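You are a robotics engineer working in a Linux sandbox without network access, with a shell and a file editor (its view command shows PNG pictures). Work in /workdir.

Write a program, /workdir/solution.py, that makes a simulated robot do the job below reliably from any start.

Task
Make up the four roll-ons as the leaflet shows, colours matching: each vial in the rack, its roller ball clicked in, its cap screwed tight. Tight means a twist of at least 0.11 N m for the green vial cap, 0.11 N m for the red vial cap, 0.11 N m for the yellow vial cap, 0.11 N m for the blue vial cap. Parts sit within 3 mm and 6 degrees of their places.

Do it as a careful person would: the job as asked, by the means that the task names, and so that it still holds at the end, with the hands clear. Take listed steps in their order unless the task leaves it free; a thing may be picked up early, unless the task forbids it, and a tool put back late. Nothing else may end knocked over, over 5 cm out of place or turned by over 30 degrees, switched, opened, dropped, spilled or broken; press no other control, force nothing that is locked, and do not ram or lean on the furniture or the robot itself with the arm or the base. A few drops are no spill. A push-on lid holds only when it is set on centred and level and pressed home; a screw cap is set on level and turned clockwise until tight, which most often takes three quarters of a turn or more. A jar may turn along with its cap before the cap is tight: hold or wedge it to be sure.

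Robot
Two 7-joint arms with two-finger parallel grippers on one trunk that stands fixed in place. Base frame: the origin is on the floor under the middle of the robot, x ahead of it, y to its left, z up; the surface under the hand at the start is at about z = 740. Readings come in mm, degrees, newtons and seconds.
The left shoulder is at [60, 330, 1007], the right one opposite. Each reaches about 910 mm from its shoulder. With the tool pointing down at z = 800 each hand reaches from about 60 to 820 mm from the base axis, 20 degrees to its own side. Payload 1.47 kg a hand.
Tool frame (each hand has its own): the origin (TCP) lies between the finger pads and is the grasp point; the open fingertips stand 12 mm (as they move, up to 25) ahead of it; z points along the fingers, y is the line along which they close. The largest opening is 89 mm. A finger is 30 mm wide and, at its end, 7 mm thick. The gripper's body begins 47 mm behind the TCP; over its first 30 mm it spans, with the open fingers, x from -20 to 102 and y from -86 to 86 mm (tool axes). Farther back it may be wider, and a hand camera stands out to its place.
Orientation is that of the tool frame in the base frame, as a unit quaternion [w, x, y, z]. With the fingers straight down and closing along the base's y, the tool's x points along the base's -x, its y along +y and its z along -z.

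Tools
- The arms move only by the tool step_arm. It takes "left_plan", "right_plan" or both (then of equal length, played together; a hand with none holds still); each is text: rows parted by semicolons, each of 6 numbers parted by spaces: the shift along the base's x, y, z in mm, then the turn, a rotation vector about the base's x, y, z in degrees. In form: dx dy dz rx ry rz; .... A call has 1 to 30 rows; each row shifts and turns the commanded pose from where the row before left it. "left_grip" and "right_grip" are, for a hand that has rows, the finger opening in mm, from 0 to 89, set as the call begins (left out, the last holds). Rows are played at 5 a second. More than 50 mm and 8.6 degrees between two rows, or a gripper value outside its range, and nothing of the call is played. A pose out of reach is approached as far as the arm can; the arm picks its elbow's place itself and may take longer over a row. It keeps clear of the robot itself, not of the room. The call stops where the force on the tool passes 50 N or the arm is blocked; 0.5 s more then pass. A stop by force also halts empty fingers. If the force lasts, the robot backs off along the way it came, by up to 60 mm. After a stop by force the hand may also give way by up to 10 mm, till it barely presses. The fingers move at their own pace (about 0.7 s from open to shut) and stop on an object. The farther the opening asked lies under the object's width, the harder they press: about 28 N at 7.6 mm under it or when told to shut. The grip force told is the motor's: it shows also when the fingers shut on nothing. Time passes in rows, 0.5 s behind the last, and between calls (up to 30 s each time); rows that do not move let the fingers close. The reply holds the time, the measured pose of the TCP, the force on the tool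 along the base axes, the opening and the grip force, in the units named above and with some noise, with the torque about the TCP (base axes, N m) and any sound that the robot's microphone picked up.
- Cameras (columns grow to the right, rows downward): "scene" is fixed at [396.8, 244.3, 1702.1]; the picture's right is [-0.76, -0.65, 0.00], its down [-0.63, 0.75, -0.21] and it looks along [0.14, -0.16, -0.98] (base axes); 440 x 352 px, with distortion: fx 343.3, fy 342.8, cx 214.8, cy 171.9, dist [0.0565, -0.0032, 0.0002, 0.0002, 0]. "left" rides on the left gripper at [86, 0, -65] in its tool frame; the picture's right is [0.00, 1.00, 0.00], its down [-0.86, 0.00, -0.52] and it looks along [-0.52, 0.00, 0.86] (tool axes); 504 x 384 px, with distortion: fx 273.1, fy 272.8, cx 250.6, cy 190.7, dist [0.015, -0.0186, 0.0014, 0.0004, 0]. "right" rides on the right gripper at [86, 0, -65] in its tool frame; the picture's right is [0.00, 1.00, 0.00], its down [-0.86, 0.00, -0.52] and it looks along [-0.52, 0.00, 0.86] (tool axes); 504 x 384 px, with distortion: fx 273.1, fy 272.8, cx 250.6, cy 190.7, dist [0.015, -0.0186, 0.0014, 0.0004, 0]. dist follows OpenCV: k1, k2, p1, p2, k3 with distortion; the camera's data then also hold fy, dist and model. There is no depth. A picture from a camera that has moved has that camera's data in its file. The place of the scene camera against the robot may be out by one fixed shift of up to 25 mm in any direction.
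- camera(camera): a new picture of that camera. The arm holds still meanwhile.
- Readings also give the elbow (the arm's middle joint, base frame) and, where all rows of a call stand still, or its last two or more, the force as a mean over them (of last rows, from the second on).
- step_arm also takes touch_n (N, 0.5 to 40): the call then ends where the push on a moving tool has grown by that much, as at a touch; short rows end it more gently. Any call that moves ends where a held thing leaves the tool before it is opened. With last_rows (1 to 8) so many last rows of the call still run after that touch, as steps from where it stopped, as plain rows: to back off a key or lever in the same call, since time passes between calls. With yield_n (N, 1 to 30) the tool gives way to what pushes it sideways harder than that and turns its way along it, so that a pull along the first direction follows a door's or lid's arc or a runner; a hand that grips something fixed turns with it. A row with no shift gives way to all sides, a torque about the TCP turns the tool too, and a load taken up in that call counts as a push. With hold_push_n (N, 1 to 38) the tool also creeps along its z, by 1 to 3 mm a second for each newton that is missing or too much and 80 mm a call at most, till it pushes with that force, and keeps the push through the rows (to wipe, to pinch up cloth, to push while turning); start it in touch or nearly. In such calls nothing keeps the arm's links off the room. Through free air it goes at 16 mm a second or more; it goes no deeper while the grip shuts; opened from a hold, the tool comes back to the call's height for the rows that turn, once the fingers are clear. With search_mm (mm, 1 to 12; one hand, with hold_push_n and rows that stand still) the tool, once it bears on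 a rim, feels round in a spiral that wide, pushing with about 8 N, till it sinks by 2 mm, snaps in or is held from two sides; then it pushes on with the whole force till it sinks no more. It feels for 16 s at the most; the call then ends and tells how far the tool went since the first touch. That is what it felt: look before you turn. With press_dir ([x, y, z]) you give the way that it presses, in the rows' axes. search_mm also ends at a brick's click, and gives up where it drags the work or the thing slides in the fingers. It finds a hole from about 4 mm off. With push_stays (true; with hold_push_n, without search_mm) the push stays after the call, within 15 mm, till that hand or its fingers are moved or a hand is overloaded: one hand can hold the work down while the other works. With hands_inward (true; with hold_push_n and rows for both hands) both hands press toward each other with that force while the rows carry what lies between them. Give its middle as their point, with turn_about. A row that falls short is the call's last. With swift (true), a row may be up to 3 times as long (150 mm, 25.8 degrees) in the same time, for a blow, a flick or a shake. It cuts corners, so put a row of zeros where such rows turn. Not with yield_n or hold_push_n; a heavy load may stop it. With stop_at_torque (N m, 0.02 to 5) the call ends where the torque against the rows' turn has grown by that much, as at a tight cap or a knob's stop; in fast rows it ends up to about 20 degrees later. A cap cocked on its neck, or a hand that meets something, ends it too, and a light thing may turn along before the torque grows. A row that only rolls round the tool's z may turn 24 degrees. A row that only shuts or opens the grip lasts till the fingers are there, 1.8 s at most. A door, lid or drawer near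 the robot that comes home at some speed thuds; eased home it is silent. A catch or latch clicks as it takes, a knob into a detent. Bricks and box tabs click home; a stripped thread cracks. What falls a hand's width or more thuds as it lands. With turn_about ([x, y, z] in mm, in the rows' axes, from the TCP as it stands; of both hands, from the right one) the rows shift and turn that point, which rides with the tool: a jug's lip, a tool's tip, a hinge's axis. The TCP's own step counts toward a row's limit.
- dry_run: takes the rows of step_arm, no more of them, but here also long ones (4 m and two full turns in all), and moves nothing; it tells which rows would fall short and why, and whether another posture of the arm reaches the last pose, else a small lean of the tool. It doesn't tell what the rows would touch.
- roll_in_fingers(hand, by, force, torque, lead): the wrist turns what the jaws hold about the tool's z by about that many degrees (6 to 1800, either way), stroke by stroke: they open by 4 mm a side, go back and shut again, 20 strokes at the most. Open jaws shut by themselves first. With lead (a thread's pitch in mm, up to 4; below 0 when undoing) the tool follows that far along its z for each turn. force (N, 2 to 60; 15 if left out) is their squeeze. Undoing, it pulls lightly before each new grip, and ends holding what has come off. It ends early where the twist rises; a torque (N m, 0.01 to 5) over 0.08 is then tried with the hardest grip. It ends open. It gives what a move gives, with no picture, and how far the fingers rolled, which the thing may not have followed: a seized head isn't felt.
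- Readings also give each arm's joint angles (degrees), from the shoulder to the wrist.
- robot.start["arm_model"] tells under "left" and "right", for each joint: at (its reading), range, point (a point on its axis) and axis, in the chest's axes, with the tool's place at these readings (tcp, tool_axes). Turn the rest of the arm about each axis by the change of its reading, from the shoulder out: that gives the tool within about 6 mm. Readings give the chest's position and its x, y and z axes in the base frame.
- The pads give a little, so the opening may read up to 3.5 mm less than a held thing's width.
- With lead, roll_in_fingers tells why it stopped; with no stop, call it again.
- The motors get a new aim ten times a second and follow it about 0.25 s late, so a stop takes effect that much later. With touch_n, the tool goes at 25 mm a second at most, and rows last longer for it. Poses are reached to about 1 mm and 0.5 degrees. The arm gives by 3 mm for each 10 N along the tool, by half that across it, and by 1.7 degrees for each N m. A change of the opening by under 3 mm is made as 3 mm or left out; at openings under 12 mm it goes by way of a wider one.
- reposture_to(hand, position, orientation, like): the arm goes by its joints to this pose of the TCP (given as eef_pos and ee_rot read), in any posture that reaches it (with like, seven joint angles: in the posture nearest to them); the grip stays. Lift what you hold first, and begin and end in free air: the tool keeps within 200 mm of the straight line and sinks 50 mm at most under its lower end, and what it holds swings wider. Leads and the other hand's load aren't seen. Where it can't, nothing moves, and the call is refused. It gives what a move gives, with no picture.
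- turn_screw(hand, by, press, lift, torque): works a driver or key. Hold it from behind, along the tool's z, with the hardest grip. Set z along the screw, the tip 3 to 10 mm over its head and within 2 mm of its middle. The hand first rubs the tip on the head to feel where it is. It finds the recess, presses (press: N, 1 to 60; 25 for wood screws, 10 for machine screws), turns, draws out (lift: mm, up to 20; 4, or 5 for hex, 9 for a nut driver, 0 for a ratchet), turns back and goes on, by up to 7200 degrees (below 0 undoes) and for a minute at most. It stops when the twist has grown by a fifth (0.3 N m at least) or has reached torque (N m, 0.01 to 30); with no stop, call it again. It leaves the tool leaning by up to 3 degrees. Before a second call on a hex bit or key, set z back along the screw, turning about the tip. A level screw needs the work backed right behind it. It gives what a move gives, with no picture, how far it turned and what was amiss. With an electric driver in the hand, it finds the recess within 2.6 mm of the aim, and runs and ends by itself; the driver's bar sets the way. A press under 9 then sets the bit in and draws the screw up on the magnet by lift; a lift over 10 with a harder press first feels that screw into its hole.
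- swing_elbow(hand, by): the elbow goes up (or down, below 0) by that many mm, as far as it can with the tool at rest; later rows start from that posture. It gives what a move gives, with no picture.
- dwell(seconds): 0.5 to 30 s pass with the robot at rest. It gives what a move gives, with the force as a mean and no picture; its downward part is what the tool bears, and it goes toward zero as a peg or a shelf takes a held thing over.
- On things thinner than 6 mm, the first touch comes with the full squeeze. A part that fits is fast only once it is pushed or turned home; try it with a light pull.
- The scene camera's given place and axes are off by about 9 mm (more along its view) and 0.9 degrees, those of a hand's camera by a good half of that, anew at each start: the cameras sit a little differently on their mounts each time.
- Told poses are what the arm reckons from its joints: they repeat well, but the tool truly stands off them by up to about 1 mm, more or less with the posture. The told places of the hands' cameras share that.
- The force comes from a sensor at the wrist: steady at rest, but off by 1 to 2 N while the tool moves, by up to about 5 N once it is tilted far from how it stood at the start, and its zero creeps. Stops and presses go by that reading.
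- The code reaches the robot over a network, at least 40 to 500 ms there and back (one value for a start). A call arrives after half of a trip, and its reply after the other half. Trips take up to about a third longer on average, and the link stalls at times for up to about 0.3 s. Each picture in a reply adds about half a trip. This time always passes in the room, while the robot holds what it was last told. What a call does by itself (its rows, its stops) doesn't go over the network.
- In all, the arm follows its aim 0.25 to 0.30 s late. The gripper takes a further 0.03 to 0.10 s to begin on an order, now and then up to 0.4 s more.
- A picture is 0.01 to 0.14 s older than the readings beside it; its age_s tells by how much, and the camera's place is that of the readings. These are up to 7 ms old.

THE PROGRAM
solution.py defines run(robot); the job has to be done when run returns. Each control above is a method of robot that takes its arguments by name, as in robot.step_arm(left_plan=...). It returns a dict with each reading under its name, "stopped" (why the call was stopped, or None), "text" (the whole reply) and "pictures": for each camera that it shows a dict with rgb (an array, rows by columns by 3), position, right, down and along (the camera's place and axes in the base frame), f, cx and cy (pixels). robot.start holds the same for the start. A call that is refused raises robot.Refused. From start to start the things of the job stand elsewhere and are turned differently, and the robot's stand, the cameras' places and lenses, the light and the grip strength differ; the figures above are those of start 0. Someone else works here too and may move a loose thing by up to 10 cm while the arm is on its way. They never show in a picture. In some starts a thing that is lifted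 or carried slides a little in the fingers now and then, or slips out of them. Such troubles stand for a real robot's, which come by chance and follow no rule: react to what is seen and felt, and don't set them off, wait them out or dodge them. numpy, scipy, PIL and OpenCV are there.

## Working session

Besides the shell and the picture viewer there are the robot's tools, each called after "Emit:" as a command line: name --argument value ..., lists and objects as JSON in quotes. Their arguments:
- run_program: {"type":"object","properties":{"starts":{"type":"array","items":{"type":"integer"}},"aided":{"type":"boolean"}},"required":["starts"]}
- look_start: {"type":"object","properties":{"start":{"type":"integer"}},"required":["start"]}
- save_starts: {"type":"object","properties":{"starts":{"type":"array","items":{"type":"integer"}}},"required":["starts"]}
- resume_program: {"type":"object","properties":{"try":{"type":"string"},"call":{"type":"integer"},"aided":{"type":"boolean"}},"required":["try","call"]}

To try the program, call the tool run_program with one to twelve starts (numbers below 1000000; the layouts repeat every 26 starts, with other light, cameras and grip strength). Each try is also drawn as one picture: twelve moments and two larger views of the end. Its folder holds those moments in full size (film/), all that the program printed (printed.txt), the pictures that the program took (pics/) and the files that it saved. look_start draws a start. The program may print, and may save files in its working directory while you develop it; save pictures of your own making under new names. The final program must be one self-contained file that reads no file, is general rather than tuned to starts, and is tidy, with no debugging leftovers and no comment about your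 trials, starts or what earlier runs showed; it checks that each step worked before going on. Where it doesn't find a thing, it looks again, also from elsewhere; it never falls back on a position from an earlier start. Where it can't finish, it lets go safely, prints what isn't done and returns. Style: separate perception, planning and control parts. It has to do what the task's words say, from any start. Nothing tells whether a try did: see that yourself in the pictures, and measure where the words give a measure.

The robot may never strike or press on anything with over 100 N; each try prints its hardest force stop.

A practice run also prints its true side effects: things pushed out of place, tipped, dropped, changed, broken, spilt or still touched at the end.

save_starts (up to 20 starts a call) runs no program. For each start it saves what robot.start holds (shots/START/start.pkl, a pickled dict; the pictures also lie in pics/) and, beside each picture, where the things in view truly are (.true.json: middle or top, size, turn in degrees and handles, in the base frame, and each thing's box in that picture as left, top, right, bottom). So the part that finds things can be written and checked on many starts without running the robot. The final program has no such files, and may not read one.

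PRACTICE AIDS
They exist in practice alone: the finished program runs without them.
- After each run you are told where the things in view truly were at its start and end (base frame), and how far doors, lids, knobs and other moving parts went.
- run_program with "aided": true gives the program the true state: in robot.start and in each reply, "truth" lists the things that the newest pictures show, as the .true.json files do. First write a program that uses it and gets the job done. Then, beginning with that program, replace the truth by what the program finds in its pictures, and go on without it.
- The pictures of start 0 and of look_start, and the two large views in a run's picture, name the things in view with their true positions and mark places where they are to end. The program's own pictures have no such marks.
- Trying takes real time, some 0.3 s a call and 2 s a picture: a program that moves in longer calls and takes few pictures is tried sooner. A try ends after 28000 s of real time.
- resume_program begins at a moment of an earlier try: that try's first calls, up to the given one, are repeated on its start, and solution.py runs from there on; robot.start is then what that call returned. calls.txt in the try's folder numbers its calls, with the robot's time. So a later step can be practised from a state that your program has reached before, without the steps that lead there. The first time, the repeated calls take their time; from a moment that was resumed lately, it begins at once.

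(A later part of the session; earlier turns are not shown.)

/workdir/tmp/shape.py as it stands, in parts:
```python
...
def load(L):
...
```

```bash
cd /workdir && cat src/h_motion.py src/j_control.py src/k_job.py; for f in tmp/dev.py tmp/fake.py tmp/logwrap.py tmp/x.py xb.sh tmp/m.py; do echo "#### $f"; cat $f; done
```

```text
# ======================================================================================
# Planning: postures, routes and viewpoints
# ======================================================================================

class Setback(Exception):
    """A step did not go as planned; the job looks again and tries anew."""


def travel(start, postures):
    """A cost, in degrees, of moving between postures."""
    change = np.abs(postures - start) * (1, 1.3, 1, 1.3, 0.7, 0.7, 0.4)
    return change.max(axis=-1) + 0.2 * change.sum(axis=-1)


def placed_spheres(pose, spheres):
    return np.column_stack([apply(pose, spheres[:, :3]), spheres[:, 3]])


class Mover:
    """Plans the free moves of one arm among solids, with its fingers at one opening."""

    MARGIN = 14.0       # kept at the ends of a free move; it grows toward the middle

    def __init__(self, arm, solids, gap, load=None):
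        self.arm, self.solids = arm, solids
        self.hand = gripper_spheres(round(gap), coarse=True)
        if load is not None:
            self.hand = np.vstack([self.hand, load])

    def hand_clearance(self, tools):
        return clearance(self.solids, apply_each(tools, self.hand[:, :3]), self.hand[:, 3])

    def arm_clearance(self, postures):
        links = self.arm.links(postures)
        column = Solid(shift(self.arm.shoulder - 120 * Z), np.array([70.0, 70, 170]), True)
        return np.minimum(clearance(self.solids, links, Arm.LINK_RADII),
                          np.min(column.distances(links[..., 8:, :]) - 90, axis=-1))

    def clearance(self, postures):
        return np.minimum(self.arm_clearance(postures), self.hand_clearance(self.arm.forward(postures)[0]))

    def postures(self, path):
        """Postures at the first pose from which the arm can follow a path, and their costs."""
        first = self.arm.postures(path[0])[::2]
        joints, costs = first, np.zeros(len(first))
        for step, pose in enumerate(path):
            if not len(first):
                break
            miss = 0.0
            if step:
                joints, miss = self.arm.follow(joints, pose)
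            room = self.arm_clearance(joints)
            costs = np.maximum(costs, self.arm.strain(joints) + 3 * np.maximum(45 - room, 0)
                               + 1.5 * np.maximum(travel(first, joints) - 30, 0))
            good = (room > self.MARGIN) & (miss < 1) & (self.arm.room(joints) > -5) & (joints[:, 3] > 33)
            first, joints, costs = first[good], joints[good], costs[good]
        return first, costs

    def is_free(self, chain):
        """Whether the straight joint moves through a chain of postures keep clear."""
        way = np.vstack([np.linspace(a, b, int(np.abs(b - a).max() / 3) + 2)
                         for a, b in itertools.pairwise(chain)])
        room = self.clearance(way)
        gone = np.minimum(*(np.abs(way - end).max(axis=1) for end in (way[0], way[-1])))
        needed = np.interp(gone, (0, 25), (min(self.MARGIN, room[0], room[-1]) - 3, 2 * self.MARGIN))
        return bool(np.all(room > needed))

    def raised(self, joints):
        """A nearby posture with the tool higher and a little nearer to the shoulder."""
        tool = self.arm.forward(joints)[0]
        inward = unit((self.arm.shoulder - tool[:3, 3]) * (1, 1, 0))
        rise = np.clip(1030 - tool[2, 3], 0, 130)
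        for pull in (0.0, 0.5, 1.2):
            found, miss = self.arm.follow(joints[None], shift(rise * (Z + pull * inward)) @ tool)
            if miss[0] < 5 and self.arm.room(found)[0] > 0 and found[0, 3] > 36:
                return found[0]
        return joints

    def route(self, start, goal):
        """A chain of postures from start to goal, or None."""
        first, last = self.raised(start), self.raised(goal)
        for vias in ([], [first], [last], [first, last]):
            if self.is_free([start, *vias, goal]):
                return self.legs([start, *vias, goal])
        noise = np.random.default_rng(0).normal(size=(400, 7)) * np.linspace(8, 45, 400)[:, None]
        vias = (first + last) / 2 + noise
        vias = vias[(self.arm.room(vias) > 0) & (vias[:, 3] > 36)]
        vias = vias[self.clearance(vias) > 3 * self.MARGIN] if len(vias) else vias
        for via in vias[:40]:
            for chain in ([start, via, goal], [start, first, via, last, goal]):
                if self.is_free(chain):
                    return self.legs(chain)
        return None

    def legs(self, chain):
        """The chain cut up until the tool runs nearly straight on each leg."""
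        stops = []
        for start, end in itertools.pairwise(chain):
            tools = self.arm.forward(np.linspace(start, end, 13))[0][:, :3, 3]
            astray = np.linalg.norm(tools - np.linspace(tools[0], tools[-1], 13), axis=1).max()
            sunk = min(tools[0, 2], tools[-1, 2]) - tools[:, 2].min()
            if astray > 110 or sunk > 30:
                stops += self.legs([start, (start + end) / 2, end])
            elif np.abs(end - start).max() > 0.2:
                stops.append(end)
        return stops

    def cheapest_route(self, start, postures, costs):
        """The route to the cheapest of these postures that has one, and that posture's number."""
        for index in np.argsort(costs + travel(start, postures))[:6]:
            route = self.route(start, postures[index])
            if route is not None:
                return route, index
        raise Setback("there is no free way for the arm")

    def viewpoint(self, start, target, reach, merit, pitches=(-25, -12, 0, 15)):
        """A route to a pose whose camera looks at the target; merit(tool, sight) lowers the cost."""
        options = []
        for yaw, pitch, far in itertools.product(range(0, 360, 20), pitches, (1.0, 1.3)):
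            tool = hand_pose((0, 0, 0), yaw, pitch)
            camera = tool @ CAMERA_MOUNT
            tool = shift(target - far * reach * camera[:3, 2] - camera[:3, 3]) @ tool
            options.append((tool, camera[:3, 2], far))
        tools = np.array([tool for tool, _, _ in options])
        lowest = np.min(apply_each(tools, self.hand[:, :3])[..., 2] - self.hand[:, 3], axis=1)
        room = self.hand_clearance(tools) * (lowest > TABLE_Z + 95)
        steps = np.linspace(25, 0.7 * reach, 10)[:, None]
        sights = np.array([target - steps * sight for _, sight, _ in options])
        in_sight = clearance(self.solids[1:], sights, np.zeros(1))      # the first is the table
        ranked = []
        for (tool, sight, far), hand_room, sight_room in zip(options, room, in_sight):
            postures = self.arm.postures(tool)[::2] if hand_room > 2 * self.MARGIN else []
            if len(postures):
                cost = 400 * (far - 1) + 300 * ramp(sight_room, 13, 0) - merit(tool, sight)
                ranked.append((cost + np.min(travel(start, postures) + self.arm.strain(postures)), cost, tool))
        found, costs = [np.zeros((0, 7))], [np.zeros(0)]
        for _, cost, tool in sorted(ranked, key=lambda entry: entry[0]):
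            postures, strains = self.postures([tool])
            found.append(postures)
            costs.append(strains + cost)
            if sum(len(p) > 0 for p in found) >= 6:
                break
        return self.cheapest_route(start, np.vstack(found), np.concatenate(costs))[0]


# ======================================================================================
# Control
# ======================================================================================

class Control:
    """The robot's calls, with its latest readings and the pose that each hand was told."""

    def __init__(self, robot):
        self.robot, self.readings = robot, robot.start
        self.aims = {hand: self.tool(hand) for hand in HANDS}
        self.sounds = []
        chest = pose_of(np.transpose(robot.start["chest axes"]), robot.start["chest position"])
        self.arms = {hand: Arm(robot.start["arm_model"][hand], chest) for hand in HANDS}

    def tool(self, hand):
        axes = Rotation.from_quat(np.roll(self.readings[f"{hand}_ee_rot"], -1)).as_matrix()
        return pose_of(axes, self.readings[f"{hand}_eef_pos"])

    def joints(self, hand):
        return np.array(self.readings[f"{hand}_joint angles"], float)

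    def gap(self, hand):
        return float(self.readings[f"{hand}_finger_gap"])

    def force(self, hand):
        return np.array(self.readings.get(f"{hand}_mean force", self.readings[f"{hand}_ft_force"]), float)

    def moment(self, hand):
        return np.array(self.readings[f"{hand}_moment"], float)

    def call(self, name, **arguments):
        try:
            self.readings = getattr(self.robot, name)(**arguments)
        except self.robot.Refused as refusal:
            raise Setback(f"{name} was refused: {refusal}") from refusal
        if self.readings.get("heard"):
            self.sounds.append(str(self.readings["heard"]))
        return self.readings["stopped"]

    def view(self, hand, mounts, picture=None):
        picture = picture or self.robot.camera(camera=hand)["pictures"][hand]
        axes = frame(picture["along"], picture["down"])[:3, :3] @ CAMERA_MOUNT[:3, :3].T
        return View(picture, hand, pose_of(axes, self.tool(hand)[:3, 3]), self.gap(hand), mounts)

    def move(self, hand, goal, stride=30.0, sweep=7.0, rest=0, grip=None, **options):
        """A straight move, in rows of at most a stride and a sweep; tells why it stopped, if so."""
        start = self.aims[hand]
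        change = np.append(goal[:3, 3] - start[:3, 3], rotation_between(start, goal))
        rows = max(np.linalg.norm(change[:3]) / stride, np.linalg.norm(change[3:]) / sweep)
        rows = int(np.clip(np.ceil(rows), 1, 30 - rest))
        plan = [change / rows] * rows + [np.zeros(6)] * rest
        options[f"{hand}_plan"] = "; ".join(" ".join(f"{value:.3f}" for value in row) for row in plan)
        if grip is not None:
            options[f"{hand}_grip"] = float(grip)
        stopped = self.call("step_arm", **options)
        short = "out of reach" in self.readings["text"] and distance(self.tool(hand)[:3, 3], goal[:3, 3]) > 2
        self.aims[hand] = self.tool(hand) if stopped or short or "hold_push_n" in options else goal
        if short and not stopped:
            raise Setback(f"the {hand} hand fell short of its goal")
        return stopped

    def move_by(self, hand, vector, **options):
        return self.move(hand, shift(vector) @ self.aims[hand], **options)

    def set_grip(self, hand, gap):
        self.move(hand, self.aims[hand], grip=gap)

    def settle(self, hand, goal, tolerance=0.45):
        """Takes out the small error that is left after a move."""
        for _ in range(3):
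            tool = self.tool(hand)
            error, tilt = goal[:3, 3] - tool[:3, 3], rotation_between(tool, goal)
            if np.linalg.norm(error) < tolerance and np.linalg.norm(tilt) < 0.6:
                return
            self.move(hand, shift(error) @ turn(tilt, self.aims[hand][:3, 3]) @ self.aims[hand], rest=1)

    def follow(self, hand, route):
        for joints in route:
            self.reposture(hand, joints)

    def reposture(self, hand, joints, splits=2):
        goal = self.arms[hand].forward(joints)[0]
        try:
            stopped = self.call("reposture_to", hand=hand, position=goal[:3, 3].tolist(), like=joints.tolist(),
                                orientation=np.roll(Rotation.from_matrix(goal[:3, :3]).as_quat(), 1).tolist())
        except Setback:
            if not splits:
                raise
            for stop in ((self.joints(hand) + joints) / 2, joints):
                self.reposture(hand, stop, splits - 1)
            return
        self.aims[hand] = self.tool(hand) if stopped else goal
        if stopped:
            raise Setback(f"the {hand} arm was stopped: {stopped}")
        if np.abs(self.joints(hand) - joints).max() > 40:
            raise Setback(f"the {hand} arm took another posture")


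# ======================================================================================
# The job
# ======================================================================================

PARKING = {"left": hand_pose((330, 340, 1070)), "right": hand_pose((330, -300, 1070))}


class Job:
    def __init__(self, robot):
        self.control, self.world = Control(robot), World()
        self.mounts = {hand: CAMERA_MOUNT for hand in HANDS}
        self.views = [self.control.view(hand, self.mounts, robot.start["pictures"][hand]) for hand in HANDS]
        self.parked = set()

    def mover(self, hand, gap=None, load=None, without=()):
        other = HANDS[1 - HANDS.index(hand)]
        arm, joints = self.control.arms[other], self.control.joints(other)
        spheres = np.vstack([
            np.column_stack([arm.links(joints), Arm.LINK_RADII]),
            placed_spheres(self.control.tool(other), np.array([(20, 0, -70, 110), (0, 0, -10, 60)])),
            (*(arm.shoulder - 60 * Z), 90), (*(arm.shoulder - 190 * Z), 90)])
        solids = self.world.solids(without) + [Solid(shift(s[:3]), np.zeros(3), skin=s[3] + 15) for s in spheres]
        return Mover(self.control.arms[hand], solids, self.control.gap(hand) if gap is None else gap, load)

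    def park(self, hand):
        if hand not in self.parked:
            mover = self.mover(hand)
            route, _ = mover.cheapest_route(self.control.joints(hand), *mover.postures([PARKING[hand]]))
            self.control.follow(hand, route)
            self.parked.add(hand)

    def take_over(self, hand):
        self.park(HANDS[1 - HANDS.index(hand)])
        self.parked.discard(hand)

    def look(self, hand, target, reach, merit):
        self.take_over(hand)
        if self.control.gap(hand) < OPEN - 20:
            self.control.set_grip(hand, OPEN)
        self.control.follow(hand, self.mover(hand).viewpoint(self.control.joints(hand), target, reach, merit))
        self.views.append(self.control.view(hand, self.mounts))
        return self.views[-1]

    def look_around(self, hand, target, reach, count, spread=45.0):
        """Views of a target from directions that differ by about the spread."""
        views = []

        def merit(tool, sight):
            apart = [angle_between(sight, view.camera[:3, 2]) for view in views]
            return 300 * min(apart + [spread]) / spread

        for _ in range(count):
            views.append(self.look(hand, target, reach, merit))
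        return views

    def calibration_views(self, hand):
        views = []

        def merit(tool, sight):
            turned = [np.linalg.norm(rotation_between(view.tool, tool)) for view in views]
            tilted = [angle_between(view.tool[:3, 2], tool[:3, 2]) for view in views]
            return 4 * min(turned + [70]) + 6 * min(tilted + [25])

        for _ in range(5):
            views.append(self.look(hand, self.world.rack[:3, 3], 240, merit))
        return views

    def survey(self):
        world = self.world
        world.board = find_board(self.views)
        world.rack = find_rack(self.views, world.board)
        for hand, side in zip(HANDS, (1, -1)):
            self.calibration_views(hand)
            self.look_around(hand, apply(world.board, (10, side * 240, 0)), 360, 2, 35)
            self.look_around(hand, apply(world.board, (100, side * 70, 0)), 300, 1)
#### tmp/dev.py
import sys,pickle,json,glob,time,os
os.chdir('/workdir')
exec(''.join(open(f).read() for f in sorted(glob.glob('src/*.py'))))
np.set_printoptions(precision=1,suppress=True,linewidth=200)
def mkview(p,h,last,mounts):
    R=frame(p['along'],p['down'])[:3,:3]@CAMERA_MOUNT[:3,:3].T
    return View(p,h,pose_of(R,last[h+'_eef_pos']),last[h+'_finger_gap'],mounts)
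def truth_of(s):
    t={}
    for c in ['scene','left','right']:
        for th in json.load(open(f'shots/{s}/pics/000_{c}.true.json'))['things']: t[th['name']]=th
    return t
def sheet(tiles,cols,f='tmp/a.png'):
    while len(tiles)%cols: tiles.append(tiles[0]*0)
    cv2.imwrite(f,np.vstack([np.hstack(tiles[i:i+cols]) for i in range(0,len(tiles),cols)])[...,::-1])
def overlay(e,pose,size=240):
    h,w=np.array(e.shape)//e.zoom
    S=size/max(h,w)
    im=cv2.resize(np.uint8(255*(e.view.rgb[e.low[1]:e.low[1]+h,e.low[0]:e.low[0]+w]/255)**.7),None,fx=S,fy=S,interpolation=cv2.INTER_CUBIC)[:size,:size]
    if pose is not None:
        c=cv2.resize(e.draw(pose),im.shape[1::-1],interpolation=cv2.INTER_NEAREST)
        ed=(c!=np.roll(c,1,0))|(c!=np.roll(c,1,1)); im[ed]=im[ed]*.4+np.array([0,150,150])
    return cv2.copyMakeBorder(im,0,size-im.shape[0],0,size-im.shape[1],0)
def desc(P): return None if P is None else '(%.1f %.1f %.1f) y%.1f t%.1f'%(*P[:3,3],heading_of(P[:3,0]),angle_between(P[:3,2],Z))
#### tmp/fake.py
# kinematic stand-in for offline planning checks
class Fake:
    class Refused(Exception): pass
    def __init__(s,st):
        s.start=st; s.st=dict(st); ch=pose_of(np.array(st['chest axes']).T,st['chest position']); s.arms={h:Arm(st['arm_model'][h],ch) for h in HANDS}; s.n=0; s.deg=0
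    def put(s,h,q):
        P=s.arms[h].forward(q)[0]; s.st=dict(s.st); s.st[h+'_joint angles']=list(q); s.st[h+'_eef_pos']=list(P[:3,3]); s.st[h+'_ee_rot']=list(np.roll(Rotation.from_matrix(P[:3,:3]).as_quat(),1)); s.st['text']=''; return s.st
    def reposture_to(s,hand,position,orientation,like):
        s.n+=1; s.deg+=np.abs(np.array(like)-s.st[hand+'_joint angles']).max(); return s.put(hand,np.array(like))
    def camera(s,camera):
        p=dict(s.start['pictures'][camera]); C=s.arms[camera].forward(np.array(s.st[camera+'_joint angles']))[0]@CAMERA_MOUNT
        p['along'],p['down']=C[:3,2],C[:3,1]; return {'pictures':{camera:p}}
#### tmp/logwrap.py


import pickle, time
class Logged:
    def __init__(s, robot):
        s._r, s.start, s.Refused, s.log, s.t0 = robot, robot.start, robot.Refused, [], time.time()
    def __getattr__(s, name):
        def call(**k):
            t = time.time()
            try:
                r = getattr(s._r, name)(**k)
            except s.Refused as e:
                s.log.append((name, k, {'refused': str(e)})); print('   REFUSED', name, e); raise
            r['real'] = time.time() - t; r['wall'] = time.time()
            s.log.append((name, k, r)); return r
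        return call
    def save(s):
        pickle.dump((s.start, s.log), open('log.pkl', 'wb'))
        print('real %.0f s, of it in calls %.0f' % (time.time() - s.t0, sum(r.get('real', 0) for n, k, r in s.log)))
#### tmp/x.py
def run(robot):
    robot=Logged(robot)
    try:
        job=Job(robot); job.survey(); w=job.world
        T={t['name']:t for r in [robot.start]+[r for n,k,r in robot.log] for t in r.get('truth',[])}
        oil=dict(zip(COLOURS,['rosemary','hibiscus','argan','mint']))
        for (kind,col),p in w.parts.items():
            n={VIAL:oil[col]+' oil vial',ROLLER:col+' roller ball',CAP:col+' vial cap'}[kind]
            if n in T: p.pose=shift(np.array(T[n]['centre'])-kind.length/2*Z); p.tilt=T[n]['tilt']
            else: print('unseen',n)
        w.surveyed=True; w.leaflet=find_leaflet(job.views[:2],w.board)
        for p in sorted([p for p in w.known() if p.tilt>5 or p.kind is not VIAL or p.colour=='blue'],key=lambda p:p.middle[1]):
            robot.log.append(('mark',{'part':str(p)},{}))
            job.look_around('left' if p.middle[1]>0 else 'right',p.middle,190,2,50)
    finally: robot.save()
#### xb.sh
cd /workdir; cat src/*.py tmp/logwrap.py tmp/x.py > solution.py
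#### tmp/m.py
import sys,cv2,numpy as np
# usage: m.py out cols scale files...
out,cols,sc=sys.argv[1],int(sys.argv[2]),float(sys.argv[3])
ims=[]
for f in sys.argv[4:]:
    crop=None
    if '@' in f: f,c=f.split('@'); crop=[int(v) for v in c.split(',')]
    im=cv2.imread(f)
    if crop: im=im[crop[1]:crop[3],crop[0]:crop[2]]
    im=cv2.resize(im,None,fx=sc,fy=sc,interpolation=cv2.INTER_CUBIC)
    cv2.putText(im,f.split('/')[-1][:-4],(4,14),0,0.5,(0,255,255),1)
    ims.append(im)
H=max(i.shape[0] for i in ims);W=max(i.shape[1] for i in ims)
ims=[cv2.copyMakeBorder(i,0,H-i.shape[0],0,W-i.shape[1],0) for i in ims]
while len(ims)%cols: ims.append(ims[0]*0)
cv2.imwrite(out,np.vstack([np.hstack(ims[i:i+cols]) for i in range(0,len(ims),cols)]))
```

Emit:
run_program --starts '[1,2]' --aided true

```text
start 1: the program ran to its end; ended at 118 s after 79 calls; force stops 0; side effects: none; picture: runs/015_start1/film.png
truly, at the start (base frame, mm): vial rack middle [539.0, 9.0, 764.0], turned 163.0 degrees; rosemary oil vial middle [629.0, 285.0, 776.0], turned 53.0 degrees; hibiscus oil vial middle [491.0, 143.0, 784.0], turned 155.0 degrees; argan oil vial middle [568.0, 200.0, 784.0], turned -70.0 degrees; mint oil vial middle [629.0, 178.0, 784.0], turned -59.0 degrees; green roller ball middle [730.0, -15.0, 755.0], turned -177.0 degrees; green vial cap middle [715.0, -249.0, 760.0], turned -24.0 degrees; red roller ball middle [626.0, 140.0, 755.0], turned -168.0 degrees; red vial cap middle [549.0, -248.0, 760.0], turned 23.0 degrees; yellow roller ball middle [689.0, 173.0, 755.0], turned -15.0 degrees; yellow vial cap middle [550.0, -151.0, 760.0], turned 13.0 degrees; blue roller ball middle [739.0, 37.0, 755.0], turned -118.0 degrees; blue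 vial cap middle [592.0, -152.0, 760.0], turned -89.0 degrees; roll-on kit board middle [618.0, -40.0, 749.0], turned -90.0 degrees
truly, at the end (base frame, mm): vial rack middle [539.0, 9.0, 764.0], turned 163.0 degrees; rosemary oil vial middle [629.0, 285.0, 776.0], turned 53.0 degrees; hibiscus oil vial middle [491.0, 143.0, 784.0], turned 155.0 degrees; argan oil vial middle [568.0, 200.0, 784.0], turned -70.0 degrees; mint oil vial middle [629.0, 178.0, 784.0], turned -59.0 degrees; green roller ball middle [730.0, -15.0, 755.0], turned -177.0 degrees; green vial cap middle [715.0, -249.0, 760.0], turned -24.0 degrees; red roller ball middle [626.0, 140.0, 755.0], turned -168.0 degrees; red vial cap middle [549.0, -248.0, 760.0], turned 23.0 degrees; yellow roller ball middle [689.0, 173.0, 755.0], turned -15.0 degrees; yellow vial cap middle [550.0, -151.0, 760.0], turned 13.0 degrees; blue roller ball middle [739.0, 37.0, 755.0], turned -118.0 degrees; blue vial cap middle [592.0, -152.0, 760.0], turned -89.0 degrees; roll-on kit board middle [618.0, -40.0, 749.0], turned -90.0 degrees; roll-on leaflet middle [873.0, -40.0, 873.0], turned -90.0 degrees
real 93 s, of it in calls 89

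start 2: the program ran to its end; ended at 133 s after 77 calls; force stops 0; side effects: none; picture: runs/015_start2/film.png
truly, at the start (base frame, mm): vial rack middle [578.0, -40.0, 765.0], turned -90.0 degrees; rosemary oil vial middle [658.0, 306.0, 776.0], turned -50.0 degrees; hibiscus oil vial middle [504.0, 114.0, 784.0], turned -91.0 degrees; argan oil vial middle [431.0, 250.0, 752.0], turned -52.0 degrees; mint oil vial middle [663.0, -83.0, 784.0], turned -15.0 degrees; green roller ball middle [660.0, -131.0, 755.0], turned -25.0 degrees; green vial cap middle [661.0, -22.0, 760.0], turned 163.0 degrees; red roller ball middle [654.0, 111.0, 755.0], turned 157.0 degrees; red vial cap middle [451.0, -234.0, 752.0], turned 178.0 degrees; yellow roller ball middle [725.0, 153.0, 755.0], turned 147.0 degrees; yellow vial cap middle [575.0, -195.0, 760.0], turned 147.0 degrees; blue roller ball middle [733.0, -232.0, 755.0], turned 171.0 degrees; blue vial cap middle [587.0, -354.0, 752.0], turned -174.0 degrees; roll-on kit board middle [618.0, -40.0, 749.0], turned -90.0 degrees
truly, at the end (base frame, mm): vial rack middle [578.0, -40.0, 765.0], turned -90.0 degrees; rosemary oil vial middle [658.0, 306.0, 776.0], turned -50.0 degrees; hibiscus oil vial middle [504.0, 114.0, 784.0], turned -91.0 degrees; argan oil vial middle [431.0, 250.0, 752.0], turned -52.0 degrees; mint oil vial middle [663.0, -83.0, 784.0], turned -15.0 degrees; green roller ball middle [660.0, -131.0, 755.0], turned -25.0 degrees; green vial cap middle [661.0, -22.0, 760.0], turned 163.0 degrees; red roller ball middle [654.0, 111.0, 755.0], turned 157.0 degrees; red vial cap middle [451.0, -234.0, 752.0], turned 178.0 degrees; yellow roller ball middle [725.0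, 153.0, 755.0], turned 147.0 degrees; yellow vial cap middle [575.0, -195.0, 760.0], turned 147.0 degrees; blue roller ball middle [733.0, -232.0, 755.0], turned 171.0 degrees; blue vial cap middle [587.0, -354.0, 752.0], turned -174.0 degrees; roll-on kit board middle [618.0, -40.0, 749.0], turned -90.0 degrees
real 99 s, of it in calls 95
```

```bash
cd /workdir && cat > tmp/t.py <<'E'
import pickle
for s in (1,2):
    st,log=pickle.load(open(f'runs/015_start{s}/log.pkl','rb'))
    w=[r['wall'] for n,k,r in log if 'wall' in r]; print(s,w[0],w[-1],len(log),[ (n,r['refused']) for n,k,r in log if 'refused' in r])
E
python3 tmp/t.py; cat runs/015_start1/printed.txt | head; du -sh runs/015_start1; df -h /workdir | tail -1
```

```text
1 1798409184.414261 1798409275.4686198 88 []
2 1798409184.4388132 1798409281.0017858 87 []
real 93 s, of it in calls 89
33M	runs/015_start1
/dev/vda        252G  1.7G   80G   3% /
```

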